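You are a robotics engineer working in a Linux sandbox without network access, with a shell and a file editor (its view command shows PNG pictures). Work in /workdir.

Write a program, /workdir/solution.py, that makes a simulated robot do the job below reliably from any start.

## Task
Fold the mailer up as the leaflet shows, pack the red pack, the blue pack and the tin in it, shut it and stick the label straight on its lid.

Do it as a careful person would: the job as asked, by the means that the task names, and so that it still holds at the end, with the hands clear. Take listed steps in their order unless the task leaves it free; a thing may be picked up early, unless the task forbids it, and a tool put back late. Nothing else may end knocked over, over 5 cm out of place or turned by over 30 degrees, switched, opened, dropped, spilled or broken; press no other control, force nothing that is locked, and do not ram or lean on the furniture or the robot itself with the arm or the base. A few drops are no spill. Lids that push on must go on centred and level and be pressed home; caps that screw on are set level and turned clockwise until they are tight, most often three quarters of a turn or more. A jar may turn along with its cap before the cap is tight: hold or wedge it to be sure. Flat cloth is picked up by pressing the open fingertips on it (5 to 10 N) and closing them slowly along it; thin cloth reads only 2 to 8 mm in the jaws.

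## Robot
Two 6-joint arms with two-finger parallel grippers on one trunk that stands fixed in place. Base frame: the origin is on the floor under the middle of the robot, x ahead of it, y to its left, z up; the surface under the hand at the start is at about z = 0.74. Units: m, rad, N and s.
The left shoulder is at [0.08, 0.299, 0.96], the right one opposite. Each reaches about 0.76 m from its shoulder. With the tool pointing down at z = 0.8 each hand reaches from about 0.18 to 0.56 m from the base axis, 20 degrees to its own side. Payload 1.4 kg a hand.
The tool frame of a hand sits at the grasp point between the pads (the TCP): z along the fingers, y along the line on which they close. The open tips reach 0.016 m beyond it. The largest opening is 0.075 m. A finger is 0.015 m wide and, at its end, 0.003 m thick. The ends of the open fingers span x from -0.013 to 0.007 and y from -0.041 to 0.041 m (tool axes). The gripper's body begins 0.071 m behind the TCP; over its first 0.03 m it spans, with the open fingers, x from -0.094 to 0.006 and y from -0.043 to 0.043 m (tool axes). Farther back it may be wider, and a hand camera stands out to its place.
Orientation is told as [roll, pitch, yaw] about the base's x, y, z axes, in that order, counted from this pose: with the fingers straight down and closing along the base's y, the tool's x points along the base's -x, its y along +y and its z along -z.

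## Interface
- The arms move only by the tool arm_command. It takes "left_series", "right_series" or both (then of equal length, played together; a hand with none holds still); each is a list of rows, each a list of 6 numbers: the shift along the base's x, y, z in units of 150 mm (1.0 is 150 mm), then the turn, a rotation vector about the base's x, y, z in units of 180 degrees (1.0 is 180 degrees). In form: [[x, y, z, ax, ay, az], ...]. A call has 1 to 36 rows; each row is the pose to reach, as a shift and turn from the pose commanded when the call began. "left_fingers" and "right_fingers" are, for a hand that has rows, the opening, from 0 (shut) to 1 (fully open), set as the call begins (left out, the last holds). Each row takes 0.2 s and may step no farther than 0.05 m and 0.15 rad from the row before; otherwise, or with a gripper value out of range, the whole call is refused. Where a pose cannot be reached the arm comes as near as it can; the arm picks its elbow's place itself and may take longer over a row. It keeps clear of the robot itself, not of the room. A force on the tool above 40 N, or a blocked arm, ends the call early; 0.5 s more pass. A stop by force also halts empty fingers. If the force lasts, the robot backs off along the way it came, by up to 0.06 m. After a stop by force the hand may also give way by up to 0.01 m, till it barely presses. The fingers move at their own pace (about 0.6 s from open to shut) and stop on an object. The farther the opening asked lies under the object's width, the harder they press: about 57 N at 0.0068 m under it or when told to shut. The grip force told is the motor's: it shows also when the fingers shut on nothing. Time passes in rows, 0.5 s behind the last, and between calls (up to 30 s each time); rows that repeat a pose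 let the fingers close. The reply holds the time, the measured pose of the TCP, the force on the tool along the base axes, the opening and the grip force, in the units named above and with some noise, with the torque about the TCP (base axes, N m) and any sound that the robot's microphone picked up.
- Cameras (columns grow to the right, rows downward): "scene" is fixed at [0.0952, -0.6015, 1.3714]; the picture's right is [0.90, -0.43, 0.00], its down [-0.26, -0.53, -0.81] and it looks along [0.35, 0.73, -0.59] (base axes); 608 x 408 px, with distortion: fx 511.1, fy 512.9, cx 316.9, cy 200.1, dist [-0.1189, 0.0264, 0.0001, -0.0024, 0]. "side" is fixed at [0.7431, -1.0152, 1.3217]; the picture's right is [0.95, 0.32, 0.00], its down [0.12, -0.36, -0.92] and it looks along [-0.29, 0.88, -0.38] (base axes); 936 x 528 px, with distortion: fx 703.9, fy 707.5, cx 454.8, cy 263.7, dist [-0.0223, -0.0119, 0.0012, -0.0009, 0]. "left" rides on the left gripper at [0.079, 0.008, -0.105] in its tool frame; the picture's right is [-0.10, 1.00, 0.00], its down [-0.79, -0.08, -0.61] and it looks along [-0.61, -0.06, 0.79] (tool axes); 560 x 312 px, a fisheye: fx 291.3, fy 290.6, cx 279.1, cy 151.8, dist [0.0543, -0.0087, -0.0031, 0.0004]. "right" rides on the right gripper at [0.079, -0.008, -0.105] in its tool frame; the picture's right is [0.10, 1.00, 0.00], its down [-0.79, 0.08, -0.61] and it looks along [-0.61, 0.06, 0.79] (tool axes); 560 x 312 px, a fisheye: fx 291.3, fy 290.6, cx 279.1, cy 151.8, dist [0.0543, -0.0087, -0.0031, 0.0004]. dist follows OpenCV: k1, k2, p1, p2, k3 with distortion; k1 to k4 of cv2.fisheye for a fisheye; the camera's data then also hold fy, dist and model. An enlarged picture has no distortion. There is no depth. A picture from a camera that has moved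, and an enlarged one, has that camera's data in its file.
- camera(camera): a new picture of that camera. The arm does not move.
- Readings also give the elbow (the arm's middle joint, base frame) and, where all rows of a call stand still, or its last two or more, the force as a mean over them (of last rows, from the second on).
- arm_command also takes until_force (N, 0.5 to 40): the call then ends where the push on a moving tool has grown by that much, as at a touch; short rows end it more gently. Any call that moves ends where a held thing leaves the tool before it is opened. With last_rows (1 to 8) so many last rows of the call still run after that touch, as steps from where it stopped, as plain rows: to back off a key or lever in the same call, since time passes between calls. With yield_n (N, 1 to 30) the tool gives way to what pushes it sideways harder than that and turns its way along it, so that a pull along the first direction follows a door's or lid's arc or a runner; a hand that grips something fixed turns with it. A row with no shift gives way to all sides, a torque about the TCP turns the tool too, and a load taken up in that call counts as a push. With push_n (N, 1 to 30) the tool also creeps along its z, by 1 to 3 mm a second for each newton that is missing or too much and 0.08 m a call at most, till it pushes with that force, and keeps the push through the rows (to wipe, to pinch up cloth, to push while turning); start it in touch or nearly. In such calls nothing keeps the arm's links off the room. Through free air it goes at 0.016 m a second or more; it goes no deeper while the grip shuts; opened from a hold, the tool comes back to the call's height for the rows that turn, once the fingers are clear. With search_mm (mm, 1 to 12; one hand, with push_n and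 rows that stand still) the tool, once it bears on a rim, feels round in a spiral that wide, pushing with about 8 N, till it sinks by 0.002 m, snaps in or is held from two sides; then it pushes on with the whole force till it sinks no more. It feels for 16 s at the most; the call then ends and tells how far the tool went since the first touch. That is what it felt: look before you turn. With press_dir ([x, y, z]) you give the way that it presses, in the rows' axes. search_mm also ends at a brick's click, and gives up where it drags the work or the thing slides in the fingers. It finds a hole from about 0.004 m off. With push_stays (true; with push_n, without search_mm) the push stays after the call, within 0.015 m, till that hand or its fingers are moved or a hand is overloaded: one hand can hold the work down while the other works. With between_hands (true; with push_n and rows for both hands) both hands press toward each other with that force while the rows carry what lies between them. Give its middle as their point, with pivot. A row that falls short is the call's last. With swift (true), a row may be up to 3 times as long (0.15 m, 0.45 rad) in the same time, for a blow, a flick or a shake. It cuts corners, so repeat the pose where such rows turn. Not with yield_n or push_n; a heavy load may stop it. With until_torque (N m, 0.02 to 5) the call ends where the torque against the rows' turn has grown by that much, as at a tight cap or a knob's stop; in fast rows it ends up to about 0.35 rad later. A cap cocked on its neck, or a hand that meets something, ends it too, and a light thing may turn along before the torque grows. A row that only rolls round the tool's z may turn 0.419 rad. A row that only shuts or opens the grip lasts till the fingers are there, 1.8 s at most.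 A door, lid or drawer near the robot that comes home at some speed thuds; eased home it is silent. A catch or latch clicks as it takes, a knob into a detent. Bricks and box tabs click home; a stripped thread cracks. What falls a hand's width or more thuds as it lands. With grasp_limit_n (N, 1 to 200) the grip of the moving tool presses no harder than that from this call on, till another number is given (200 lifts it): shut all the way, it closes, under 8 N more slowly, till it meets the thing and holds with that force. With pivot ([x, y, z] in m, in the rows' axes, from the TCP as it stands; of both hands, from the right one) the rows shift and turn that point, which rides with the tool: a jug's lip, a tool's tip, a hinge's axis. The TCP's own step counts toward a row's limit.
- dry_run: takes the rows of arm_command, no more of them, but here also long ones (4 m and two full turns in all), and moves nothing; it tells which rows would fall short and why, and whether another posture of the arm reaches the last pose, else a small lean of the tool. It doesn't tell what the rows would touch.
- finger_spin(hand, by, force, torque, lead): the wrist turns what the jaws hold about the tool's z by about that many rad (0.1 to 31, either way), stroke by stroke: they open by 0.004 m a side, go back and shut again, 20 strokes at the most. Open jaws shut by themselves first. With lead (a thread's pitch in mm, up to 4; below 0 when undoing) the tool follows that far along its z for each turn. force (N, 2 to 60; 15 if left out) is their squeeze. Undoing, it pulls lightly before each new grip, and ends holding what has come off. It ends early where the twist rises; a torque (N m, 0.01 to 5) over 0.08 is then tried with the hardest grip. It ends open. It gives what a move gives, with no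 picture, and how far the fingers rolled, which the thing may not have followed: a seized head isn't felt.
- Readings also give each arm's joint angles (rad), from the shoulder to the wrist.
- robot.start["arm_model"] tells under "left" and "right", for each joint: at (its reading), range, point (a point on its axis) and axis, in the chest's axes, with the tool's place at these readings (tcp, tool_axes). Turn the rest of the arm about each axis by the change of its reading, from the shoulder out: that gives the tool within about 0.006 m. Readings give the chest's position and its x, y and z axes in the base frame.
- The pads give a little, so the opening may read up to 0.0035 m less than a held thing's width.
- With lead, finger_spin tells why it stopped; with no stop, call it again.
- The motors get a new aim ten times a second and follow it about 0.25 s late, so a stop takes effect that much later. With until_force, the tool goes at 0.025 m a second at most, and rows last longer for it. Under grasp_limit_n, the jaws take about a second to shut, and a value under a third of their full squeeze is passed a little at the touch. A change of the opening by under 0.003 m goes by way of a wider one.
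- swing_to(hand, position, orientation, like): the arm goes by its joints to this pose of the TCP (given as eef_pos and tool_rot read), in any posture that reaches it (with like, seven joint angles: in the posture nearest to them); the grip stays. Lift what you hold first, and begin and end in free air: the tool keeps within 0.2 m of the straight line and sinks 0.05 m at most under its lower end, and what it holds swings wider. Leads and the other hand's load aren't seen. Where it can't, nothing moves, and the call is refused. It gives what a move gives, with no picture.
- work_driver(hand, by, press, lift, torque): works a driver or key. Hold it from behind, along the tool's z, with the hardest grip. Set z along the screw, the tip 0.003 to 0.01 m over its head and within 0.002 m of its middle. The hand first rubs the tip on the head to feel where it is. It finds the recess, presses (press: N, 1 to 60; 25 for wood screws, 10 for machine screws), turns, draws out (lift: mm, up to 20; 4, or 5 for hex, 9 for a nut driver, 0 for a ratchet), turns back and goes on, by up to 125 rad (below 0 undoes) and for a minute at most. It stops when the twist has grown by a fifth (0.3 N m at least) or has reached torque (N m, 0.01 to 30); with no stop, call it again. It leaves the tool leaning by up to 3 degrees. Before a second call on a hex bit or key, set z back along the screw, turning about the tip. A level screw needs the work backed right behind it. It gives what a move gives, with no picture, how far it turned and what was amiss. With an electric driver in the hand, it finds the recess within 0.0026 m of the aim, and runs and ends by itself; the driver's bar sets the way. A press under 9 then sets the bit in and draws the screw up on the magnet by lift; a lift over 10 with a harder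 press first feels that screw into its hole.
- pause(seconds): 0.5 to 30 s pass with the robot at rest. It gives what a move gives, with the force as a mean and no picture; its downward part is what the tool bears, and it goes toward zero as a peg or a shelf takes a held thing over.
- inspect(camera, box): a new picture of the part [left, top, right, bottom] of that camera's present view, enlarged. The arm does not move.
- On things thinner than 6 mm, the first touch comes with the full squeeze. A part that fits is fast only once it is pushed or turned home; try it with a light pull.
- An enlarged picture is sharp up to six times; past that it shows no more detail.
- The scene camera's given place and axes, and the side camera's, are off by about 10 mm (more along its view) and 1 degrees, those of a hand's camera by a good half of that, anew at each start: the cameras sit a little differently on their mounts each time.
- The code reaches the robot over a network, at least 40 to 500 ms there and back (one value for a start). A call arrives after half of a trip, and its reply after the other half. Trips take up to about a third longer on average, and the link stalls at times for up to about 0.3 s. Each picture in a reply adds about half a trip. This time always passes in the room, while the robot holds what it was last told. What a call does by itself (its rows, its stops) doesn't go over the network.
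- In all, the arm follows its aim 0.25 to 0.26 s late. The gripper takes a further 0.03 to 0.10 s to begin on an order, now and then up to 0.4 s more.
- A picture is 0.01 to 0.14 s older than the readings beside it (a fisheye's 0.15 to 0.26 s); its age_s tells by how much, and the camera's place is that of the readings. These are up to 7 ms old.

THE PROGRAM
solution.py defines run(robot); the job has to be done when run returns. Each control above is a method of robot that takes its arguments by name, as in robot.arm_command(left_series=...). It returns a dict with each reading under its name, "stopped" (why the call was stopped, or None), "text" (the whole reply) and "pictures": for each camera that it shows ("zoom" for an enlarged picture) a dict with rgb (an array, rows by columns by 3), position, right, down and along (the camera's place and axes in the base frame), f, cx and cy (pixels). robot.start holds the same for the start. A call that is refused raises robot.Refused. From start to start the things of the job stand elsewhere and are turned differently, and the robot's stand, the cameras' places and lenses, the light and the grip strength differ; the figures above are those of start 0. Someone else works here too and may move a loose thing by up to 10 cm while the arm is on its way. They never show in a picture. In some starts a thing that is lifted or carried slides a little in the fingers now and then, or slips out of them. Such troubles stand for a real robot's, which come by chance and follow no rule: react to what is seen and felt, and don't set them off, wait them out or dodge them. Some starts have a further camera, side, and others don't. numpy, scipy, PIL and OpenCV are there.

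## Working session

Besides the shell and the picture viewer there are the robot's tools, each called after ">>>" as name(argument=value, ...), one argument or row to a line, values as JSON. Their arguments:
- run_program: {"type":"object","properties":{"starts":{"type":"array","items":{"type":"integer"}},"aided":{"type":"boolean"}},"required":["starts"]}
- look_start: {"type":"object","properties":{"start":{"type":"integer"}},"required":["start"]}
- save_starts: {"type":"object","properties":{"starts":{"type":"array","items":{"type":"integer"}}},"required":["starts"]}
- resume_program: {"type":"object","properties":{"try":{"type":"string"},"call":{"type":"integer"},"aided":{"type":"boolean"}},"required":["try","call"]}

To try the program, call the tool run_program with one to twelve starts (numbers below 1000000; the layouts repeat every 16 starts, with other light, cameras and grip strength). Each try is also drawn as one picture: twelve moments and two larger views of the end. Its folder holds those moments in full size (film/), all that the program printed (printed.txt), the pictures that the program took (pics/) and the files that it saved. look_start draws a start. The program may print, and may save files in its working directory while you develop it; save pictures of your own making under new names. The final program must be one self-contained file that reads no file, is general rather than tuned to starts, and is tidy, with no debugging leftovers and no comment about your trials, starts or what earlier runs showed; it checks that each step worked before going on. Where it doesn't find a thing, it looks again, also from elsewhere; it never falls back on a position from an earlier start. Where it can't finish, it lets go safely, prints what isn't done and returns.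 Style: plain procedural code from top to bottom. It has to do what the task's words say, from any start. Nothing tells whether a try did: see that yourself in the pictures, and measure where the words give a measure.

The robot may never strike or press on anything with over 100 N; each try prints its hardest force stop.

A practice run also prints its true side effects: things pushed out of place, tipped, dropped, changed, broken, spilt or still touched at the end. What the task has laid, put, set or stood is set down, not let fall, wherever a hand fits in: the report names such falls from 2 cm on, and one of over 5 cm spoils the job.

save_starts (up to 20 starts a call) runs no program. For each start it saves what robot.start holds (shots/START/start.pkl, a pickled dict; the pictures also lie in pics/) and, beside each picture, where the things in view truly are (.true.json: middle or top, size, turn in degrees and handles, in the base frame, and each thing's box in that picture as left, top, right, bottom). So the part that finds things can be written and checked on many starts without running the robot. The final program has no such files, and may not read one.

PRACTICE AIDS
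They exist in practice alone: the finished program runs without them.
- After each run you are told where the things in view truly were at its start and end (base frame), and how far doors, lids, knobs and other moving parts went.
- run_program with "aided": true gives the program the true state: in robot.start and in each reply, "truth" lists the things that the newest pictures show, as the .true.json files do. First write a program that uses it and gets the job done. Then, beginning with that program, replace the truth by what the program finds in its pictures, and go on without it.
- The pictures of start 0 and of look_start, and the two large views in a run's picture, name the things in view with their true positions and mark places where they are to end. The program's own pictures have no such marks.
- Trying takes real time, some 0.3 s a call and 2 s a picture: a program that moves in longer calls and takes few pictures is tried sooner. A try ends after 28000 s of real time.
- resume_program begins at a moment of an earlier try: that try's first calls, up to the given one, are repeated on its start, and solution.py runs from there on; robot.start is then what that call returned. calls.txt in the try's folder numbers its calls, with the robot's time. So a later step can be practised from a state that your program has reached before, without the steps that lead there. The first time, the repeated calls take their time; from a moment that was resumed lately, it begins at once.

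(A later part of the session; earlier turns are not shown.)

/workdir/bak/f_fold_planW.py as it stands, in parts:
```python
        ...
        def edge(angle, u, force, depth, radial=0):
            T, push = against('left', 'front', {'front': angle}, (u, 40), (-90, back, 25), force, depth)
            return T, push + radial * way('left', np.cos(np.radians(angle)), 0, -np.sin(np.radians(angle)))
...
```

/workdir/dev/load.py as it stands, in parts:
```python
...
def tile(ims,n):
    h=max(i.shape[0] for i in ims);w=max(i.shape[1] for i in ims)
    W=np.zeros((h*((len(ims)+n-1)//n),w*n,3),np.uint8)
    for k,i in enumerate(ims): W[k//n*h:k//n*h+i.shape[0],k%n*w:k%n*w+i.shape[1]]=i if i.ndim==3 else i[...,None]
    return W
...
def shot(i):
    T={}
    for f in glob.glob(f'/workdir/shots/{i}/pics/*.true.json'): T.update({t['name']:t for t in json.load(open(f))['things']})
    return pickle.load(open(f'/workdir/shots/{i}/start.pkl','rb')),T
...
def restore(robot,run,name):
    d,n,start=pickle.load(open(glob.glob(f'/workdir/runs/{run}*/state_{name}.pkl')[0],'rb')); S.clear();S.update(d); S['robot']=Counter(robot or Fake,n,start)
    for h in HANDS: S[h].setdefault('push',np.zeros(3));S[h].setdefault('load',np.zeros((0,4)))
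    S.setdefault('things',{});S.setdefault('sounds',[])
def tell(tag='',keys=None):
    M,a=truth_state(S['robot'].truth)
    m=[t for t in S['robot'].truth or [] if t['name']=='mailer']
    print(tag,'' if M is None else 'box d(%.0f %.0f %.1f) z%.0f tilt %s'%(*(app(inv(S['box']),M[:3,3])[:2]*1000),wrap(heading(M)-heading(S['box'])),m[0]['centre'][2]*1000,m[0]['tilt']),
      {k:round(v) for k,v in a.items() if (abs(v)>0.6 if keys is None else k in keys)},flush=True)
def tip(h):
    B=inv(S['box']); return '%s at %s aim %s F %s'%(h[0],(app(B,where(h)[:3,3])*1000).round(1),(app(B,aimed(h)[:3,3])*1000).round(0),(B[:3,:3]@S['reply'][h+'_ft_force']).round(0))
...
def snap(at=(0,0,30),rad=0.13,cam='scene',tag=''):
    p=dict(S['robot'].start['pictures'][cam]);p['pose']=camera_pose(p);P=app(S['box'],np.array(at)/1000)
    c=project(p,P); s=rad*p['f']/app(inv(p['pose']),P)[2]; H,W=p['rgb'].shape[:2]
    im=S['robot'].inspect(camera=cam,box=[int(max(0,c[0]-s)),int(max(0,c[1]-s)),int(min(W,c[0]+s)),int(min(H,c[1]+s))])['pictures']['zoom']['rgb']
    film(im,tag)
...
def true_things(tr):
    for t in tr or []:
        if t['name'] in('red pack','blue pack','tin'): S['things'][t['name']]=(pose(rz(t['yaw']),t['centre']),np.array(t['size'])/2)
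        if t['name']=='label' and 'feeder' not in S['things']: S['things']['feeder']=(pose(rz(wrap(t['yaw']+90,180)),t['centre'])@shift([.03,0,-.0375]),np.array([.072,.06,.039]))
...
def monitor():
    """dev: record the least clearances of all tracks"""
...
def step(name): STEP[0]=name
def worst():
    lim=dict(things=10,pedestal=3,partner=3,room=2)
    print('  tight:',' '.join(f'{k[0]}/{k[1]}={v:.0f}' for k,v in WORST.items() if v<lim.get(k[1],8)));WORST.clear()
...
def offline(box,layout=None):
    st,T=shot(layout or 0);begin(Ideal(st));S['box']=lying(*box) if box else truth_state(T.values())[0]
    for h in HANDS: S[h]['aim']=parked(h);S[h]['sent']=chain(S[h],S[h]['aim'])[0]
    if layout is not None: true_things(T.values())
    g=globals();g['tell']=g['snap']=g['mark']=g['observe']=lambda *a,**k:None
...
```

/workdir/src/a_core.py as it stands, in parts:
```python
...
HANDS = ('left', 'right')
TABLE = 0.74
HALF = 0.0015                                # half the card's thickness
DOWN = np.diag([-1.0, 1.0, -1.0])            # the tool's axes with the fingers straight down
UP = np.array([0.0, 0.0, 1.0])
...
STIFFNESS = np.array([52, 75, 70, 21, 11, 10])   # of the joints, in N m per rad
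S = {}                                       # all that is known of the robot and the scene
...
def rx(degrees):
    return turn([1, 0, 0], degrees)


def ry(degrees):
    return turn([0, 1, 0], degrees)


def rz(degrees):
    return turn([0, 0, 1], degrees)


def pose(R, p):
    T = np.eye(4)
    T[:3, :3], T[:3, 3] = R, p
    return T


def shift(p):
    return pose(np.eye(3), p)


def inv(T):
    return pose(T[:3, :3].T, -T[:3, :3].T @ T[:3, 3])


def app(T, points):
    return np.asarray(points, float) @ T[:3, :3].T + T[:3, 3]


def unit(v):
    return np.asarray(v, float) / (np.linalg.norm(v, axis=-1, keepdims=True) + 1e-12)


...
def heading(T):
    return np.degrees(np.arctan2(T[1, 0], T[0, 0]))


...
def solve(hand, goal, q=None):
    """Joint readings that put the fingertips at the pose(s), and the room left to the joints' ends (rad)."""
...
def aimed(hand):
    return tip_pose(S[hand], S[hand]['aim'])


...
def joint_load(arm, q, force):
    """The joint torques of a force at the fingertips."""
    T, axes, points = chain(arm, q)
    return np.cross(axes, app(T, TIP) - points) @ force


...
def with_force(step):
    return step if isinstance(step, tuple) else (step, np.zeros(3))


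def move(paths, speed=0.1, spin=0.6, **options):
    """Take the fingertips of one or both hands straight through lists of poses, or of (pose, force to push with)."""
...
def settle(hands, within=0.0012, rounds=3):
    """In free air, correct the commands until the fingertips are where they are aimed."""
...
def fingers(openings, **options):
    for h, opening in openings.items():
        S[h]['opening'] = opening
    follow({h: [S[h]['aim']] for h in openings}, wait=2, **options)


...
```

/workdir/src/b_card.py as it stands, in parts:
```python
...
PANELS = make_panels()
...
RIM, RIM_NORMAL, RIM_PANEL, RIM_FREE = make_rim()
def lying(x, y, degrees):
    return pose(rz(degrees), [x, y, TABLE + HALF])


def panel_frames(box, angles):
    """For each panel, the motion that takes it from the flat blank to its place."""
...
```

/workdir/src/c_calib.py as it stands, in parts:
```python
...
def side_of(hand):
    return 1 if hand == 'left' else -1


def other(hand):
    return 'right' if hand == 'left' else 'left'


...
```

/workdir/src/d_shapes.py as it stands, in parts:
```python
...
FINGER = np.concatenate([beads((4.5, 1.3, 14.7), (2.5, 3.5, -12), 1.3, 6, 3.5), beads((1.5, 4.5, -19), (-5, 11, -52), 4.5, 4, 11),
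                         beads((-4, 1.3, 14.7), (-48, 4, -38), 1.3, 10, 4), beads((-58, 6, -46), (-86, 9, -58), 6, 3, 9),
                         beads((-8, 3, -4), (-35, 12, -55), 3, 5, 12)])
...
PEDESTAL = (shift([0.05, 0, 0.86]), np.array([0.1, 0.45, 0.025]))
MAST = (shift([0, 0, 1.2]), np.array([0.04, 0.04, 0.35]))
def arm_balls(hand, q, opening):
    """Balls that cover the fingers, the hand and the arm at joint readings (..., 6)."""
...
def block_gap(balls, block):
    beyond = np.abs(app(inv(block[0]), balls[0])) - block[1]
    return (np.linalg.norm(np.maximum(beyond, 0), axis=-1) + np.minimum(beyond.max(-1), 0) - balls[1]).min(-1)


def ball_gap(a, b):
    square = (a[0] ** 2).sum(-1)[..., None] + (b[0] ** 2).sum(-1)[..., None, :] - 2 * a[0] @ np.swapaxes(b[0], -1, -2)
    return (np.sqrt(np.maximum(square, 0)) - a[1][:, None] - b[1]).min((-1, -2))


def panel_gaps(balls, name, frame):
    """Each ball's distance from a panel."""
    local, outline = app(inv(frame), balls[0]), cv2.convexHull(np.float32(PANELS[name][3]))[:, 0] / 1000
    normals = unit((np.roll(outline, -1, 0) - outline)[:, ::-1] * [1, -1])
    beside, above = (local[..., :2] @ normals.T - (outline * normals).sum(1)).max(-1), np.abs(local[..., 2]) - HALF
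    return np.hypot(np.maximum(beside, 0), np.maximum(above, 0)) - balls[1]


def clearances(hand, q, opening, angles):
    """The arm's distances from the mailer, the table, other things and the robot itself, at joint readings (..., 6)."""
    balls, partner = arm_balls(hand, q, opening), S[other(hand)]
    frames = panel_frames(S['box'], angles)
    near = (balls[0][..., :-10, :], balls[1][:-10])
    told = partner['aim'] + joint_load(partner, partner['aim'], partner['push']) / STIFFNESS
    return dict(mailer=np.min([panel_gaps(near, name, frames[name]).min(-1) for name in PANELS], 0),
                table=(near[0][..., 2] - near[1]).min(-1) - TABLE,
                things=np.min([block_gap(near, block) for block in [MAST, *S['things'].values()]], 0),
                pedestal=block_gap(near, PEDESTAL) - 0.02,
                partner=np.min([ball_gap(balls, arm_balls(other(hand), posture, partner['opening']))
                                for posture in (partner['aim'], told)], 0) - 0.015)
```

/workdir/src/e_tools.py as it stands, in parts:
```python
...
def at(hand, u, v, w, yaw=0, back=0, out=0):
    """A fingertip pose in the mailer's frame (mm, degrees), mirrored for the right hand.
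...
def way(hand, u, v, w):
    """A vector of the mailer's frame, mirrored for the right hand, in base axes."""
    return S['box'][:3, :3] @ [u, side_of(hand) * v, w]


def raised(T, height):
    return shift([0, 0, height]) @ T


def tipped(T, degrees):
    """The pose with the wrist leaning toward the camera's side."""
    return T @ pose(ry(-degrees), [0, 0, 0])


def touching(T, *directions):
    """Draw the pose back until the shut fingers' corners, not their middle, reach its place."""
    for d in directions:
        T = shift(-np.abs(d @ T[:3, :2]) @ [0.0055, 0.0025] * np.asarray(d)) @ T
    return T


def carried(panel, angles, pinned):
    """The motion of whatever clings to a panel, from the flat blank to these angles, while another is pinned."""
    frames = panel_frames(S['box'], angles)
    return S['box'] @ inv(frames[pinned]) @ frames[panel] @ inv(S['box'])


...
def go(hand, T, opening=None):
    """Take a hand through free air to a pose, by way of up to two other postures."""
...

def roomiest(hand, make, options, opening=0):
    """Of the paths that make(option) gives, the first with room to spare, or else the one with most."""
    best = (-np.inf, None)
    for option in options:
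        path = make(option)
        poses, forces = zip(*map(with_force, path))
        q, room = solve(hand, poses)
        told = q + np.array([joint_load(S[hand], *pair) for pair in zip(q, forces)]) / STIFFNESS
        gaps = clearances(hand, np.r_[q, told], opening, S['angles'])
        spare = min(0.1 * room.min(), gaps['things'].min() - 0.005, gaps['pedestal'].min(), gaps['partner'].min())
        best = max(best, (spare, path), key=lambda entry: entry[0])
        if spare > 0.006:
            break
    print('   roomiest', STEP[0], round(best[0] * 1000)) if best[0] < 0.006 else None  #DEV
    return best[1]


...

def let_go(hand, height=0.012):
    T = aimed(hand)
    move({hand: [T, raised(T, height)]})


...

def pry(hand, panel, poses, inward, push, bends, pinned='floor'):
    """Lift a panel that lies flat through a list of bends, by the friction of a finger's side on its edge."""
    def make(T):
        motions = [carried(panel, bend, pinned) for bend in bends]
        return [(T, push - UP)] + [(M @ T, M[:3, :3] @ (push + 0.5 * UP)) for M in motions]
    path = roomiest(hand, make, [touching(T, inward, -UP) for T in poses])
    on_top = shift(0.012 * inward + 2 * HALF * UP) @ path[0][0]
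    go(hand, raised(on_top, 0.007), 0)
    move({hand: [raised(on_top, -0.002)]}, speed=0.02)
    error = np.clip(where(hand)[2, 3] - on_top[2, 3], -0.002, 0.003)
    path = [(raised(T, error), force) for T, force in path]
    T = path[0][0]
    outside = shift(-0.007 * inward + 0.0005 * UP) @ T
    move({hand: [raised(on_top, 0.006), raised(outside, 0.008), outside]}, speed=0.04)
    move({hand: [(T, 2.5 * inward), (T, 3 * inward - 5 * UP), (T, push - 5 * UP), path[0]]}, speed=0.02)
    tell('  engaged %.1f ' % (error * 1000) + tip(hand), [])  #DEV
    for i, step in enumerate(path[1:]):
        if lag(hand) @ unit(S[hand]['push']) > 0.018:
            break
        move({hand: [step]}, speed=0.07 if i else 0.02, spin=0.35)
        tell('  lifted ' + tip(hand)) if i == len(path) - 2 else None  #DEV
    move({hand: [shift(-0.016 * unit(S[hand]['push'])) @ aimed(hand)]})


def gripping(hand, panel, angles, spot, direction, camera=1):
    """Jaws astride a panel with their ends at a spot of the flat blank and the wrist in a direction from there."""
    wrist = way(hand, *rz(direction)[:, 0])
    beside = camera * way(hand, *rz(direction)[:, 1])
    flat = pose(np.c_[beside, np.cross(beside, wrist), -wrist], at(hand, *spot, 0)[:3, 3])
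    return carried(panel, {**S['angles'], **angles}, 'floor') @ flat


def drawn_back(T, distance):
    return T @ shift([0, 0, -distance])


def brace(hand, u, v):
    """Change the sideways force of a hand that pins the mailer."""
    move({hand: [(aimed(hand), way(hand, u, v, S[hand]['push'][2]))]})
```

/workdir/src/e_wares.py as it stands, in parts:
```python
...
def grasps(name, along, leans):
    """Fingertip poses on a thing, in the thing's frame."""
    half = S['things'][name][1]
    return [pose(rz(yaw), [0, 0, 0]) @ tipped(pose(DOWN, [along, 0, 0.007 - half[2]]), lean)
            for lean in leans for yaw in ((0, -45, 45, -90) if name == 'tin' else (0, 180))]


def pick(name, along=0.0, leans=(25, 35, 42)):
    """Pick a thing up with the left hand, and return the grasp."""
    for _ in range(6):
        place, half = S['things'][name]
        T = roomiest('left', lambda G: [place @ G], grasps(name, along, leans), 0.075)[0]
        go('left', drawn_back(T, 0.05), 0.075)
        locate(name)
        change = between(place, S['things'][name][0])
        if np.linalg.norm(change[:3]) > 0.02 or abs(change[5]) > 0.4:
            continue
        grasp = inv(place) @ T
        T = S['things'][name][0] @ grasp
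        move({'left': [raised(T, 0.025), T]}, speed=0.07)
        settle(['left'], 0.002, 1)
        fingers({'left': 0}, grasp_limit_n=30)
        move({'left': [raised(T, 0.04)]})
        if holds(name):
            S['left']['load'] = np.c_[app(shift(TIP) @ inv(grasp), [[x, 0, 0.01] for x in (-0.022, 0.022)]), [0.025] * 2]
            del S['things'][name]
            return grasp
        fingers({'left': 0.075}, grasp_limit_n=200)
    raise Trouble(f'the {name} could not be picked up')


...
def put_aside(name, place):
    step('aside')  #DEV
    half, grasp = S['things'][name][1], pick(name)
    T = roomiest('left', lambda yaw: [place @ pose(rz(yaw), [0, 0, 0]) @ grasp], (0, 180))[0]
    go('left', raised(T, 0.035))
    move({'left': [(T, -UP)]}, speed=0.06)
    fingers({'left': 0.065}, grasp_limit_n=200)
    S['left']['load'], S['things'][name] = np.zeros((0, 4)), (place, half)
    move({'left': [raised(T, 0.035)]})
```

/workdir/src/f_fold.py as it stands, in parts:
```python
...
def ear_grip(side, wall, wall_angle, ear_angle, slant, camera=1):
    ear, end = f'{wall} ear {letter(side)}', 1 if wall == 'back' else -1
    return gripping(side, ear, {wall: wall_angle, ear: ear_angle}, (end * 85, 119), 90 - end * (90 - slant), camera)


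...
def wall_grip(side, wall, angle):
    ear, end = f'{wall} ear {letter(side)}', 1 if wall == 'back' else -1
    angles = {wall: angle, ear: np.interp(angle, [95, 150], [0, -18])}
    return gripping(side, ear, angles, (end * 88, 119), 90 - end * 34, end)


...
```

```bash
cd /workdir; for r in 032 033 034 035 036 037 038; do echo "== $r"; cut -c1-190 runs/${r}_*/printed.txt | tail -14; done
```

```text
== 032
  grip r at [1.8 1.9 4.3] aim [-0. -0.  3.] F [1. 1. 9.] box d(-2 3 0.2) z741 tilt 0 {}
  slid r at [60.3 16.7  3.6] aim [60. 20.  3.] F [-6. -3.  9.] box d(35 17 -2.5) z741 tilt 0 {}
observe box d(-2 4 0.6) z742 tilt 0 {}
MARK slid call 78 t=147.8 real=50
  hold r at [ 29.2 -27.4   2.9] aim [ 30. -30.   3.] F [ 1. -0. 15.] box d(-2 4 0.8) z741 tilt 0 {}
  hold r at [ 28.4 -26.6   2.6] aim [ 30. -30.   3.] F [ 1. -2. 21.] box d(-2 4 0.8) z741 tilt 0 {}
  engaged 0.7 l at [-111.1   34.2    4.1] aim [-116.   32.    1.] F [-9.  3. -1.]r at [ 30.3 -28.2   2.3] aim [ 30. -30.   3.] F [ 1. -2. 19.] box d(1 3 -0.3) z741 tilt 0 {'front': 2}
  lifted l at [-107.4   36.    14.1] aim [-116.   32.    8.] F [-9.  4. -2.] box d(3 4 -1.3) z741 tilt 0 {'front': 12}
  lifted l at [-47.   14.9  37. ] aim [-106.   32.   34.] F [-2.  1.  1.] box d(4 3 -1.8) z741 tilt 0 {'front': 0}
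  released box d(4 3 -1.8) z741 tilt 0 {'front': 0}
  folded l at [-18.5  45.4  29.4] aim [-23.  40.  31.] F [-1. -0.  1.] box d(4 3 -1.8) z741 tilt 0 {'front': 0}
MARK front call 93 t=182.1 real=77
  tight: 
                                                                                                                                                                                              
== 033
observe box d(-2 3 0.6) z741 tilt 0 {}
free flat 8 -1/3:-0.7/8 0/3:-2.9/6 1/3:-3.3/4 5/6:-4.4/6 12/11:-3.8/4 17/14:-3.7/5 16/15:1.8/7 15/15:4.4/9 12/12:5.1/10 7/8:5.6/8 1/4:3.8/8 -4/2:5.0/8
free flat 18 1/2:-0.8/19 1/2:-3.2/15 1/2:-4.8/15 2/2:-5.9/14 8/6:-6.3/14 16/15:-7.1/14 14/15:-0.1/18 14/15:1.6/21 13/15:5.0/22 13/15:4.8/21 13/15:6.4/21 13/15:7.2/21
free tilt open 18 1/15:0.7/17 -0/15:-4.5/15 1/15:-5.0/15 3/15:-5.4/13 6/16:-6.4/12 15/22:-5.1/12 13/22:-0.7/17 12/22:5.2/20 11/22:8.5/24 11/22:10.1/24 10/22:9.6/25 9/22:9.2/26
held flat 4 -0/22:0.6/5 0/22:-3.1/3 2/22:-2.0/2 6/22:-2.7/1 11/22:-2.3/1 15/22:-2.1/2 14/22:2.4/5 14/22:3.7/5 7/22:3.7/5 2/22:4.2/4 -6/22:3.3/4 -11/22:3.0/4
held flat 10 0/22:-1.1/11 1/22:-1.7/9 1/22:-3.8/8 1/22:-5.7/7 7/22:-5.4/6 14/22:-4.5/5 12/22:0.5/11 11/22:2.6/11 12/22:6.1/12 11/22:5.7/13 11/22:7.2/13 11/22:8.8/13
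held tilt 10 1/22:1.8/11 1/22:-1.6/8 1/22:-3.3/9 2/22:-4.3/5 5/22:-4.1/5 14/22:-3.6/4 13/22:1.0/12 12/22:3.6/13 12/22:5.9/16 12/22:6.1/16 12/22:6.6/16 12/22:7.9/15
   [call 174] {'stopped': 'stopped in row 3 (left hand): the force on the tool passed its limit at 43 N (the readings are from after the stop); the commanded pose is now the measured one', '
TROUBLE the arm stopped (stopped in row 3 (left hand): the force on the tool passed its limit at 43 N (the readings are from after the stop); the commanded pose is now the measured one)
  tight: /pedestal=-3
== 034
  hold r at [31.6 -7.3  3.2] aim [ 35. -10.   3.] F [ 4. -0. 17.] box d(-2 4 0.6) z741 tilt 0 {}
  hold r at [31.  -7.5  2.7] aim [ 35. -10.   3.] F [ 4. -1. 19.] box d(-2 4 0.6) z741 tilt 0 {}
0 5 (-1 w0.8 F7,8 c0) (1 w1.1 F5,2 c0) (1 w3.2 F5,0 c2) (1 w6.9 F6,-1 c6) (1 w9.1 F7,-1 c8) (28 w20.9 F0,-0 c-0)
40 5 (3 w0.5 F5,6 c-0) (3 w1.2 F4,3 c-0) (17 w6.5 F1,-0 c-0)
0 8 (1 w0.9 F9,6 c-0) (1 w1.0 F8,1 c0) (1 w4.0 F8,0 c3) (1 w7.1 F7,-1 c6) (2 w9.8 F8,-1 c8) (3 w12.8 F8,-2 c12) (46 w25.3 F1,-0 c-0)
40 8 (3 w0.8 F7,2 c-0) (3 w1.6 F7,0 c-0) (40 w16.0 F1,-1 c-0)
0 11 (3 w0.8 F11,5 c-0) (3 w1.1 F11,0 c-0) (3 w4.4 F10,-1 c3) (4 w7.5 F10,-0 c6) (5 w10.7 F9,-2 c9) (7 w13.7 F9,-1 c12) (66 w33.6 F-0,-0 c0)
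  tight: 
== 035
  File "solution.py", line 5, in run
    observe();break_front();observe();mark('bf');break_back();raise_back();mark('back');let_go('right');observe()
              ~~~~~~~~~~~^^
  File "/workdir/src/f_fold.py", line 13, in break_front
    go('left', parked('left'))
    ~~^^^^^^^^^^^^^^^^^^^^^^^^
  File "/workdir/src/e_tools.py", line 53, in go
    goal, room = solve(hand, T)
                 ~~~~~^^^^^^^^^
  File "/workdir/src/a_core.py", line 161, in solve
    q, miss = solve_chain(arm, inv(arm['base']) @ np.asarray(goal) @ inv(arm['tip']),
                               ~~~~~~~~~~~~~~~~~^~~~~~~~~~~~~~~~~~
ValueError: matmul: Input operand 1 has a mismatch in its core dimension 0, with gufunc signature (n?,k),(k,m?)->(n?,m?) (size 6 is different from 4)
== 036
  folded l at [ 84.   64.3 179.2] aim [ 80.  62. 182.] F [ 2. -0. -0.] box d(-2 3 0.3) z741 tilt 0 {'back': 29, 'lid': 71, 'tuck': 3, 'wing L': 1}
MARK back call 81 t=159.2 real=77
observe box d(-2 3 0.6) z741 tilt 0 {'back': 10, 'lid': 34, 'tuck': 1, 'wing L': 1}
  hold r at [-0.4  0.4  4.1] aim [-0. -0.  3.] F [ 0.  1. 15.] box d(-2 3 0.6) z741 tilt 0 {}
  slid r at [37.2  5.8  2.8] aim [49. 12.  3.] F [-7. -2. 13.] box d(30 12 -0.3) z741 tilt 0 {'back': 9, 'tuck': 1, 'wing L': 1}
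  slid r at [52.4  7.4  3.7] aim [49. 12.  3.] F [-4. -1.  9.] box d(41 14 -1.0) z741 tilt 0 {'back': 9, 'lid': 31, 'tuck': 1, 'wing L': 1}
observe box d(-2 4 0.6) z742 tilt 0 {'back': 9, 'lid': 31, 'tuck': 1, 'wing L': 1}
MARK slid call 91 t=173.9 real=91
  hold r at [ 35.4 -39.4   3.8] aim [ 35. -40.   4.] F [ 1. -1. 13.] box d(-2 4 0.2) z741 tilt 0 {}
  folded l at [-19.1  49.6  28.6] aim [-23.  45.  31.] F [-1.  0.  1.] box d(-2 4 0.6) z741 tilt 0 {'back': 9, 'lid': 31}
observe box d(-2 4 0.6) z741 tilt 0 {'back': 9, 'lid': 31}
MARK front call 99 t=192.8 real=116
  tight: 
                                                                                                                                                                                              
== 037
observe box d(-2 3 0.6) z741 tilt 0 {'back': 27, 'lid': 8, 'tuck': 1}
  hold r at [-2.3 -0.5  4.1] aim [-0. -0.  3.] F [ 1.  0. 15.] box d(-2 3 0.6) z741 tilt 0 {}
  slid r at [46.  -1.2  3. ] aim [58.  6.  3.] F [-7. -1. 12.] box d(37 7 -0.4) z741 tilt 0 {'back': 24, 'lid': 7}
  slid r at [57.  -0.5  3.2] aim [58.  6.  3.] F [-8. -2. 10.] box d(47 9 -0.7) z741 tilt 0 {'back': 23, 'lid': 6}
observe box d(-2 4 0.6) z741 tilt 0 {'back': 23, 'lid': 6}
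MARK slid call 78 t=144.1 real=65
  hold r at [36.2 -9.   2.6] aim [ 38. -12.   3.] F [ 3. -1. 19.] box d(-2 4 0.6) z741 tilt 0 {}
  engaged 0.7 l at [-96.5  34.7   2.5] aim [-116.   22.    2.] F [-11.   3.  -0.]r at [ 45.6 -11.5   2.3] aim [ 38. -12.   3.] F [ 4. -1. 16.] box d(14 6 -5.1) z741 tilt 0 {'front': 1, 'back
  lifted l at [-25.5   4.7  37.7] aim [-116.   22.    6.] F [ 1. -0. -1.] box d(17 6 -6.4) z741 tilt 0 {'back': 25, 'lid': 7, 'outer R': 1}
  folded l at [-19.4  51.   28.3] aim [-23.  45.  31.] F [-1.  0.  1.] box d(17 6 -6.7) z741 tilt 0 {'back': 25, 'lid': 7, 'outer R': 1}
observe box d(-2 4 0.6) z741 tilt 0 {'back': 25, 'lid': 7, 'outer R': 1}
MARK front call 93 t=175.6 real=110
  tight: 
                                                                                                                                                                                              
== 038
  lift l at [211.3 125.9  98.9] aim [211. 125. 100.] F [ 3. -0. -0.] box d(3 0 -2.4) z741 tilt 0 {'front': 12, 'back': 23, 'tuck': 1, 'outer R': 1}
MARK back call 82 t=153.7 real=65
observe box d(-2 3 0.6) z741 tilt 0 {'front': 12, 'back': 23, 'tuck': 1, 'outer R': 1}
  hold r at [0.4 0.  4. ] aim [-0. -0.  3.] F [-0. -1. 14.] box d(-2 3 0.9) z741 tilt 0 {}
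  slid r at [44.4  3.1  3.4] aim [54. 10.  3.] F [-6. -2. 11.] box d(33 9 0.9) z741 tilt 0 {'front': 13, 'back': 20, 'lid': 17}
  slid r at [58.3  5.8  3.7] aim [54. 10.  3.] F [-6. -3.  9.] box d(44 12 0.6) z741 tilt 0 {'front': 13, 'back': 20, 'lid': 17}
observe box d(-2 4 0.6) z741 tilt 0 {'front': 13, 'back': 20, 'lid': 17}
MARK slid call 92 t=168.2 real=81
  hold r at [ 34.5 -39.6   4. ] aim [ 35. -40.   4.] F [ 0. -0. 15.] box d(-2 4 0.7) z741 tilt 0 {}
  folded l at [-61.5  77.6   9.1] aim [-23.  45.  31.] F [-7.  4.  3.] box d(36 7 -17.3) z741 tilt 0 {'front': 16, 'back': 20, 'lid': 17}
observe box d(-3 3 0.6) z741 tilt 0 {'front': 16, 'back': 20, 'lid': 17}
MARK front call 101 t=187.8 real=103
  tight: 
                                                                                                                                                                                              
```

```bash
cd /workdir; cat > tmp/w.py <<'E'
exec(open('/workdir/dev/load.py').read())
restore(None,'007_start12','cal')
for lean in(25,35):
  for yaw in (2,):
    T=pose(rz(yaw),[.499,.446,.79])@tipped(pose(DOWN,[0,0,-.0045]),lean);q,r=solve('left',T);b=arm_balls('left',q,.043);y=b[0][:,1]+b[1];print(lean,y[-17:].round(3),y[:-17].max())
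E
python3 tmp/w.py
cat > tmp/f1.py <<'E'
exec(open('/workdir/dev/load.py').read())
EDGE=[.19,.19,.19,.17,.30,.20,.17,.27,.29,.29,.22,.23,.23,.34,.23,.23]
G=np.array([(x,y,a) for x in np.arange(.27,.5,.02) for y in np.arange(-.1,.23,.025) for a in range(-25,26,5)]);B=np.array([lying(*g) for g in G])
offline((.39,.04,0))
def prep(h,Ts,op):
    L=inv(S['box'])@np.array(Ts);q,r=solve(h,B[:,None]@L);bl=arm_balls(h,q,op);n=(bl[0][...,56:-10,:],bl[1][56:-10])
    return np.min([.1*r,block_gap(n,PEDESTAL)-.015,(.495-bl[0][...,1]-bl[1]).min(-1)],0).min(1),n
P={}
for w in('back','front'):
  for A in HANDS:
    Bh=other(A)
    P[w,A,'scoop']=[prep(A,[ear_grip(A,w,0,45,77)],.028)]
    P[w,A,'hand']=[prep(A,[ear_grip(A,w,62,45,77)],.028),prep(Bh,[wall_grip(Bh,w,62)],.03)]
    P[w,A,'130']=[prep(Bh,[wall_grip(Bh,w,130)],.0)]
    P[w,A,'155']=[prep(Bh,[wall_grip(Bh,w,155)],.0)]
rim=np.array([app(b,RIM[RIM_FREE][::3]) for b in B])
for i in range(16):
    S['things']={};true_things(shot(i)[1].values());F=S['things']['feeder'];out=''
    foot=np.minimum(block_gap((rim,0),F),G[:,0]-EDGE[i]-.03)
    for k,parts in P.items():
        c=np.min([foot]+[np.minimum(a,block_gap(n,F).min(1)-.005) for a,n in parts],0);out+=(' | %s %s'%(k[0],k[1][0]) if k[2]=='scoop' else '')+'%4d'%(c.max()*1000)
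        if i==12: print(k,G[c.argmax()])
    print('%2d'%i,out)
E
time python3 tmp/f1.py
```

```text
25 [0.5  0.49 0.49 0.48 0.47 0.46 0.44 0.43 0.43 0.42 0.4  0.39 0.39 0.38 0.36 0.36 0.35] 0.5028284922028496
35 [0.49 0.48 0.48 0.47 0.46 0.45 0.44 0.43 0.43 0.42 0.4  0.39 0.38 0.37 0.36 0.36 0.35] 0.5020894098039861
 0  | back l  75  58 101  73 | back r  94  54  59  35 | front l  76  52  98  75 | front r 106  17  63  56
 1  | back l  75  58 101  73 | back r  94  54  67  41 | front l  79  60  98  75 | front r 106  33  63  56
 2  | back l  76  58 101  73 | back r  94  58  67  38 | front l  79  60  98  75 | front r 106  40  63  56
 3  | back l  79  55 101  73 | back r  94  55  87  51 | front l  86  57  98  75 | front r 106  40  77  56
 4  | back l  72  56 101  73 | back r  91  50  60  35 | front l  76  57  98  75 | front r 106  33  60  55
 5  | back l  75  58 101  73 | back r  94  54  67  41 | front l  79  53  98  75 | front r 106  33  62  56
 6  | back l  77  55 101  73 | back r  94  55  81  51 | front l  83  54  98  75 | front r 106  39  76  56
 7  | back l  72  51 101  73 | back r  92  49  60  35 | front l  76  35  98  75 | front r 106  17  60  56
 8  | back l  73  56 101  73 | back r  91  51  61  38 | front l  79  57  98  75 | front r 106  35  60  55
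 9  | back l  78  56 101  73 | back r  91  56  75  46 | front l  83  57  98  75 | front r 106  54  74  59
10  | back l  75  58 101  73 | back r  94  58  58  34 | front l  76  60  98  75 | front r 106  27  61  56
11  | back l  65  44  83  59 | back r  91  48  60  35 | front l  75  32  73  67 | front r  89  15  56  54
('back', 'left', 'scoop') [ 0.35  0.07 15.  ]
('back', 'left', 'hand') [  0.33   0.1  -15.  ]
('back', 'left', '130') [  0.49   0.22 -20.  ]
('back', 'left', '155') [  0.49   0.22 -20.  ]
('back', 'right', 'scoop') [  0.37   0.22 -25.  ]
('back', 'right', 'hand') [ 0.33  0.1  15.  ]
('back', 'right', '130') [ 0.47  0.12 25.  ]
('back', 'right', '155') [ 0.49  0.12 25.  ]
('front', 'left', 'scoop') [  0.43   0.1  -10.  ]
('front', 'left', 'hand') [ 0.35  0.12 20.  ]
('front', 'left', '130') [  0.45   0.22 -25.  ]
('front', 'left', '155') [  0.43   0.22 -25.  ]
('front', 'right', 'scoop') [0.49 0.2  0.  ]
('front', 'right', 'hand') [0.39 0.12 5.  ]
('front', 'right', '130') [0.33 0.1  5.  ]
('front', 'right', '155') [ 0.35  0.07 10.  ]
12  | back l  72  56  96  73 | back r  94  53  52  30 | front l  72  51  98  75 | front r 106   6  61  56
13  | back l  72  55 101  73 | back r  81  49  60  35 | front l  79  41  96  73 | front r 106  23  57  51
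14  | back l  73  56 101  73 | back r  94  53  60  35 | front l  76  53  98  75 | front r 106  17  61  56
15  | back l  76  58 101  73 | back r  94  55  76  47 | front l  80  58  98  75 | front r 106  39  69  56
real	0m8.562s
user	0m8.452s
sys	0m0.236s
```

```bash
cd /workdir; cp -r src bak/src_0130; python3 - <<'E'
p='src/d_shapes.py';s=open(p).read()
i=s.index('def clearances')
s=s[:i]+'''def clearances(hand, q, opening, angles):
    """The arm's distances from the mailer, the table, other things and the robot itself, at joint readings (..., 6)."""
    balls, partner = arm_balls(hand, q, opening), S[other(hand)]
    frames = panel_frames(S['box'], angles)
    near = (balls[0][..., :-10, :], balls[1][:-10])
    told = partner['aim'] + joint_load(partner, partner['aim'], partner['push']) / STIFFNESS
    card = np.min([panel_gaps(near, name, frames[name]) for name in PANELS], 0)
    ends = np.flatnonzero(np.tile(FINGER[:, 2] > -0.015, 2))
    return dict(mailer=card.min(-1), body=np.delete(card, ends, -1).min(-1),
                table=(near[0][..., 2] - near[1]).min(-1) - TABLE,
                things=np.min([block_gap(near, block) for block in [MAST, *S['things'].values()]], 0),
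                pedestal=block_gap(near, PEDESTAL) - 0.02,
                partner=np.min([ball_gap(balls, arm_balls(other(hand), posture, partner['opening']))
                                for posture in (partner['aim'], told, *partner.get('plan', []))], 0) - 0.015)
'''
open(p,'w').write(s)
p='src/e_tools.py';s=open(p).read()
i,j=s.index('def roomiest'),s.index('def let_go')
s=s[:i]+'''def roomiest(hand, paths, opening=0, enough=0.008):
    """Of several paths, the first with room to spare, or else the one with most."""
    best = (-np.inf, None)
    for path in paths:
        poses, forces = zip(*map(with_force, path))
        q, room = solve(hand, poses)
        told = q + np.array([joint_load(S[hand], *pair) for pair in zip(q, forces)]) / STIFFNESS
        gaps = clearances(hand, np.array([q, told]), opening, S['angles'])
        spare = min(0.1 * room.min(), gaps['things'][0].min() - 0.005, gaps['body'][0, 0] + 0.002,
                    gaps['pedestal'].min(), gaps['partner'].min())
        best = max(best, (spare, path), key=lambda entry: entry[0])
        if spare > enough:
            break
    print('   roomiest', STEP[0], hand, round(best[0] * 1000)) if best[0] < 0.004 else None  #DEV
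    return best[1]


def hold(hand, spots, work, brace=0, force=18):
    """Pin the mailer to the table at one of the spots, in a stance that leaves the other hand room for its work."""
    s = side_of(hand)
    S[other(hand)]['plan'] = solve(other(hand), [with_force(step)[0] for step in work])[0]
    stances = [rx(-s * out) @ ry(back) @ rz(s * yaw) @ DOWN
               for out in (25, 38, 10) for back in (-12, -28, 4) for yaw in (-45, 0, -90)]
    T = roomiest(hand, ([(touching(pose(R, spot), -UP), -force * UP)] for spot in spots for R in stances))[0][0]
    S[other(hand)]['plan'] = []
    go(hand, raised(T, 0.008), 0)
    move({hand: [raised(T, -0.001), (T, brace - 0.75 * force * UP)]}, speed=0.03)
    missing = np.clip(force - S['reply'][hand + '_ft_force'][2], -0.3 * force, 0.5 * force)
    move({hand: [(T, S[hand]['push'] - 0.8 * missing * UP)]})
    tell('  hold ' + tip(hand), [])  #DEV


'''+s[j:]
i,j=s.index('def pry('),s.index('    on_top = shift')
s=s[:i]+'''def pry_path(T, panel, inward, push, bends):
    """A finger's way from a stance at a flat panel's edge, as it lifts the panel through a list of bends."""
    T = touching(T, inward, -UP)
    motions = [carried(panel, bend, 'floor') for bend in bends]
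    return [(T, push * inward - UP)] + [(M @ T, M[:3, :3] @ (push * inward + 0.5 * UP)) for M in motions]


def pry(hand, path):
    """Lift a panel that lies flat by the friction of a finger's side on its edge."""
    push = path[0][1] + UP
    inward = unit(push)
'''+s[j:]
open(p,'w').write(s)
p='src/e_wares.py';s=open(p).read()
s=s.replace("roomiest('left', lambda G: [place @ G], grasps(name, along, leans), 0.075)","roomiest('left', ([place @ G] for G in grasps(name, along, leans)), 0.075)")
s=s.replace("roomiest('left', lambda yaw: [place @ pose(rz(yaw), [0, 0, 0]) @ grasp], (0, 180))","roomiest('left', ([place @ pose(rz(yaw), [0, 0, 0]) @ grasp] for yaw in (0, 180)))")
open(p,'w').write(s)
p='src/a_core.py';s=open(p).read()
s=s.replace("TABLE = 0.74\n","WARES = ('tin', 'red pack', 'blue pack')\nTABLE = 0.74\n")
open(p,'w').write(s)
p='src/b_card.py';s=open(p).read()
s=s.replace('''    return pose(rz(degrees), [x, y, TABLE + HALF])
''','''    """The pose(s) of the mailer on the table."""
    T, cos, sin = np.tile(shift([0, 0, TABLE + HALF]), np.shape(x) + (1, 1)), np.cos(np.radians(degrees)), np.sin(np.radians(degrees))
    T[..., 0, 0], T[..., 0, 1], T[..., 0, 3], T[..., 1, 0], T[..., 1, 1], T[..., 1, 3] = cos, -sin, x, sin, cos, y
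    return T


def spot_of(T):
    return np.array([T[0, 3], T[1, 3], heading(T)])
''')
open(p,'w').write(s)
E
cat > src/e_xplan.py <<'E'
# ---------------------------------------------------------------- choosing where the mailer stands
# A stage is (the creases' angles, {hand: poses}), with the poses given for the mailer's present place.

def outline_at(spots, angles):
    """The mailer's outline as balls, for spots (..., 3) of x, y and heading."""
    frames = np.array(list(panel_frames(np.eye(4), angles).values()))[RIM_PANEL[RIM_FREE][::4]]
    rim = np.einsum('nij,nj->ni', frames[:, :3, :3], RIM[RIM_FREE][::4]) + frames[:, :3, 3]
    places = lying(*np.moveaxis(spots, -1, 0))
    return rim @ np.swapaxes(places[..., :3, :3], -1, -2) + places[..., None, :3, 3], np.zeros(len(rim))


def slide_route(a, b, count):
    """Spots between two others, so that the blank turns about its own middle."""
    def middle(spots):
        return 0.065 * np.stack([np.cos(np.radians(spots[..., 2])), np.sin(np.radians(spots[..., 2])), 0 * spots[..., 2]], -1)
    route = np.linspace(a + middle(a), b + middle(b), count + 1, axis=-2)[..., 1:, :]
    return route - middle(route)


def stage_room(stage, spots, origin):
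    """For each spot, the room that a stage has there and on the way from the origin, and the balls that it sweeps."""
    angles, work = stage
    room, swept = [spots[:, 0] - S['edge'] - 0.03], [outline_at(slide_route(origin, spots, 5), angles)]
    for hand, steps in work.items():
        q, spare = solve(hand, lying(*spots.T)[:, None] @ inv(S['box']) @ [with_force(step)[0] for step in steps])
        middles, radii = arm_balls(hand, q, 0.03)
        swept.append((middles[..., 2 * len(FINGER):-10, :], radii[2 * len(FINGER):-10]))
        room += [0.1 * spare.min(1) + 0.004, block_gap(swept[-1], PEDESTAL).min(1) - 0.013]
    for block in [S['things'][name] for name in S['things'] if name not in WARES]:
        cramped = max(0, 0.02 - block_gap(outline_at(origin, angles), block))
        room.append((block_gap(swept[0], block) + np.linspace(cramped, 0, 5)).min(1) + 0.006)
        room += [block_gap(balls, block).min(1) - 0.004 for balls in swept[1:]]
    return np.min(room, 0), swept


def plan_places(stages, headings=range(-30, 31, 6)):
    """A score, a place for each stage (the first stays where it is) and all balls that are swept."""
    grid = np.array([(x, y, a) for x in np.arange(0.27, 0.53, 0.025) for y in np.arange(-0.1, 0.23, 0.025) for a in headings])
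    origin, least, toll, places, sweeps = spot_of(S['box']), 0.02, 0, [], []
    for stage in stages:
        spots = np.r_[[origin], grid[grid[:, 0] > S['edge'] + 0.02] if places else grid[:0]]
        room, swept = stage_room(stage, spots, origin)
        cost = 0.025 * np.linalg.norm((spots - origin) * [1, 1, 0.003], axis=1)
        for name in set(WARES) & set(S['things']):
            cost += 0.003 * (np.min([block_gap(balls, S['things'][name]).min(1) for balls in swept], 0) < 0.012)
        best = np.argmax(np.minimum(room, 0.02) - cost)
        origin, least, toll = spots[best], min(least, room[best]), toll + cost[best]
        places.append(origin)
        sweeps += [(middles[best], radii) for middles, radii in swept]
        if least < -0.02:
            break
    print('   plan', STEP[0], round(least * 1000), round(toll * 1000), *places)  #DEV
    return least - toll, places, sweeps


def make_way(sweeps):
    """Move the wares that lie where the mailer or the arms will pass toward the far left corner."""
    sweeps = sweeps + [outline_at(spot_of(S['box']), S['angles'])]
    for name in sorted(set(WARES) & set(S['things']), key=lambda name: -S['things'][name][0][0, 3]):
        half = S['things'][name][1]
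        if min(block_gap(balls, S['things'][name]).min() for balls in sweeps[:-1]) > 0.008:
            continue

        def merit(place):
            hand = app(place, [[-0.02, 0, 0], [0.02, 0, 0]]), 0.045
            gaps = [block_gap(hand, block) - 0.02 * (n == 'wall') for n, block in S['things'].items() if n != name]
            return min(0.015, *gaps, *(block_gap(balls, (place, half)).min() for balls in sweeps)) + place[:2, 3] @ [0.01, 0.02]
        put_aside(name, max((shift([x, y, TABLE + half[2]]) for x in np.arange(S['edge'] + 0.07, 0.66, 0.02)
                             for y in np.arange(0.14, 0.46, 0.02)), key=merit))
E
cat > src/f_fold.py <<'E'
# ---------------------------------------------------------------- the front and back walls

def letter(side):
    return side[0].upper()


def floor_spots(side, *spots):
    return [at(side, u, v, 1.5)[:3, 3] for u, v in spots]


def stand_by(hand):
    s = side_of(hand)
    y = np.clip(S['box'][1, 3] + 0.17 * s, -0.3, 0.3)
    go(hand, pose(rx(-10 * s) @ ry(-5) @ rz(-60 * s) @ DOWN, [max(0.31, S['box'][0, 3] - 0.06), y, TABLE + 0.2]))


def ear_prys(side, wall):
    ear, u = f'{wall} ear {letter(side)}', 78 if wall == 'back' else -78
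    return [pry_path(at(side, u, 143.8, -1.5, yaw, back, 7), ear, way(side, 0, -1, 0), 8, [{ear: a} for a in (4, 20, 38)])
            for yaw, back in ((0, -10), (0, -22), (0, 3), (180, 10), (180, 22), (180, -3))]


def lift_ear(hand, side, wall, work):
    """Pin the floor, and bend an ear up far enough for a finger to get under it."""
    step(wall + ' pry')  #DEV
    ear, path = f'{wall} ear {letter(side)}', roomiest(hand, ear_prys(side, wall))
    hold(other(hand), floor_spots(side, (-20, -75), (20, -75), (-20, -30)), path + work, way(side, 0, 4, 0))
    if S['angles'].get(ear, 0) < 11:
        pry(hand, path)
        S['angles'][ear] = 16
    brace(other(hand), 0, 0)


def ear_grip(side, wall, wall_angle, ear_angle=45, slant=77, camera=1):
    ear, end = f'{wall} ear {letter(side)}', 1 if wall == 'back' else -1
    return gripping(side, ear, {wall: wall_angle, ear: ear_angle}, (end * 85, 119), 90 - end * (90 - slant), camera)


def wall_grip(side, wall, angle):
    ear, end = f'{wall} ear {letter(side)}', 1 if wall == 'back' else -1
    angles = {wall: angle, ear: np.interp(angle, [95, 150], [0, -18])}
    return raised(gripping(side, ear, angles, (end * 89, 123), 90 - end * 27, end), np.interp(angle, [100, 130], [0.012, 0]))


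def scoop(hand, side, T):
    """Slip the lower finger under a slightly raised flap, and pinch it."""
    go(hand, shift(way(side, 0, 0.04, 0.002)) @ T, 0.028)
    settle([hand])
    move({hand: [T]}, speed=0.04)
    fingers({hand: 0})


def release(hand, opening=0.03, distance=0.035):
    fingers({hand: opening})
    move({hand: [drawn_back(aimed(hand), distance)]})


def carry(hand, poses, goal, force=0, **options):
    """Go through poses in the mailer's frame, while the hand's grip slides the mailer to a spot."""
    route = lying(*slide_route(spot_of(S['box']), goal, len(poses)).T)
    move({hand: [(T, -force * UP) for T in route @ inv(S['box']) @ poses]}, **options)
    S['box'] = route[-1]


def first_work(hand, wall):
    return {hand: ear_prys(hand, wall)[0][::3] + [ear_grip(hand, wall, 0)]}


def wall_stages(hand, wall, next_work):
    second, angles = other(hand), [{**S['angles'], wall: a} for a in (0, 20, 62, 155, 88)]
    grips = [wall_grip(second, wall, a) for a in (62, 155, 88)]
    return [(angles[0], first_work(hand, wall)),
            (angles[1], {hand: [ear_grip(hand, wall, 25)]}),
            (angles[2], {hand: [drawn_back(ear_grip(hand, wall, 62), d) for d in (0, 0.03)],
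                         second: [drawn_back(grips[0], d) for d in (0, 0.03)]}),
            (angles[3], {second: [wall_grip(second, wall, 120), grips[1]]}),
            (angles[4], {**next_work, second: [grips[2], drawn_back(grips[2], 0.03), *next_work.get(second, [])]})]


def raise_wall(wall, next_work):
    """A wall is too short a lever for its stiff crease, so it is turned by its ears, first one and then the other."""
    step(wall + ' plan')  #DEV
    (_, places, sweeps), hand = max(((plan_places(wall_stages(h, wall, next_work)), h) for h in HANDS), key=lambda entry: entry[0][0])
    make_way(sweeps)
    ear, second = f'{wall} ear {letter(hand)}', other(hand)
    lift_ear(hand, hand, wall, [ear_grip(hand, wall, 0)])
    step(wall + ' first')  #DEV
    scoop(hand, hand, ear_grip(hand, wall, 0))
    let_go(second)
    stand_by(second)
    carry(hand, [ear_grip(hand, wall, a) for a in (15, 25, 25, 25, 25)], places[1], 1)
    carry(hand, [raised(ear_grip(hand, wall, a), z) for a, z in ((40, 0), (52, 0), (62, 0.012))], places[2], 1.5)
    tell('  turned ' + tip(hand))  #DEV
    S['angles'].update({wall: 62, ear: 45})
    step(wall + ' second')  #DEV
    T = wall_grip(second, wall, 62)
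    go(second, drawn_back(T, 0.035), 0.045)
    snap()  #DEV
    move({second: [T]}, speed=0.05)
    fingers({second: 0})
    tell('  taken ' + tip(second))  #DEV
    snap()  #DEV
    release(hand)
    stand_by(hand)
    step(wall + ' over')  #DEV
    carry(second, [wall_grip(second, wall, a) for a in np.linspace(62, 120, 5)[1:]], places[3], 2)
    tell('  over ' + tip(second))  #DEV
    move({second: [(wall_grip(second, wall, a), -5 * UP) for a in (135, 148, 160)]}, wait=20)
    snap()  #DEV
    tell('  over ' + tip(second))  #DEV
    move({second: [wall_grip(second, wall, a) for a in (140, 120)]})
    S['angles'].update({wall: 88, ear: 15})
    step(wall + ' carry')  #DEV
    carry(second, [wall_grip(second, wall, a) for a in np.linspace(120, 88, 5)[1:]], places[4])
    release(second)
    stand_by(second)
E
cat >> dev/load.py <<'E'
EDGE=[.19,.19,.19,.17,.30,.20,.17,.27,.29,.29,.22,.23,.23,.34,.23,.23]
FOOT=[.66,.62,.66,.615,.78,.68,.615,.75,.76,.76,.68,.70,.70,.82,.72,.69]
WALL=[.49,.49,.49,.48,.52,.49,.49,.52,.50,.50,.50,.50,.495,.50,.51,.51]
def true_room(i):
    true_things(shot(i)[1].values());S['things']['tin'][0][:3,:3]=np.eye(3);S['edge']=EDGE[i]
    S['things'].update(wall=(shift([.5,WALL[i]+.5,1]),np.array([1,.5,1])),leaflet=(shift([FOOT[i]+.2,.1,.8]),np.array([.2,.25,.15])))
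E
cat > tmp/f2.py <<'E'
exec(open('/workdir/dev/load.py').read())
holds=lambda n:True
monitor()
for i in map(int,sys.argv[1:]):
    print('LAYOUT',i);offline(None,i);true_room(i);t=time.time()
    try: raise_wall('back',first_work('left','front'));raise_wall('front',{})
    except Trouble as e: print('TROUBLE',STEP,e)
    worst();print('  sim',round(S['robot'].t),'cpu',round(time.time()-t))
E
python3 tmp/f2.py 12 0
```

```text
LAYOUT 12
   plan back plan 20 7 [ 0.35  0.04 16.07] [ 0.35  0.04 16.07] [ 0.32  0.07 -6.  ] [ 0.3  0.1 12. ] [  0.35   0.02 -24.  ]
   plan back plan -249 0 [ 0.35  0.04 16.07]
   plan front plan 20 5 [  0.35   0.02 -24.  ] [  0.35   0.02 -24.  ] [ 0.35 -0.    6.  ] [  0.32  -0.   -12.  ] [ 0.35 -0.   -6.  ]
   plan front plan -58 0 [  0.35   0.02 -24.  ]
  tight: back pry r/body=-6 back first l/body=7 back first l/blue pack=4 back first r/body=-5 back second r/body=8 back over r/body=-1 back over r/pedestal=-5 front pry r/body=-5 front pry l/body=6 front first l/body=-2 front first r/body=-4 front second l/body=-2 front over r/body=3
  sim 144 cpu 12
LAYOUT 0
   plan back plan -66 0 [  0.35  -0.01 -11.4 ]
   plan back plan -50 0 [  0.35  -0.01 -11.4 ]Traceback (most recent call last):
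  File "/workdir/tmp/f2.py", line 6, in <module>
    try: raise_wall('back',first_work('left','front'));raise_wall('front',{})
         ~~~~~~~~~~^^^^^^^^^^^^^^^^^^^^^^^^^^^^^^^^^^^
  File "/workdir/src/f_fold.py", line 91, in raise_wall
    carry(hand, [ear_grip(hand, wall, a) for a in (15, 25, 25, 25, 25)], places[1], 1)
                                                                         ~~~~~~^^^
IndexError: list index out of range
```

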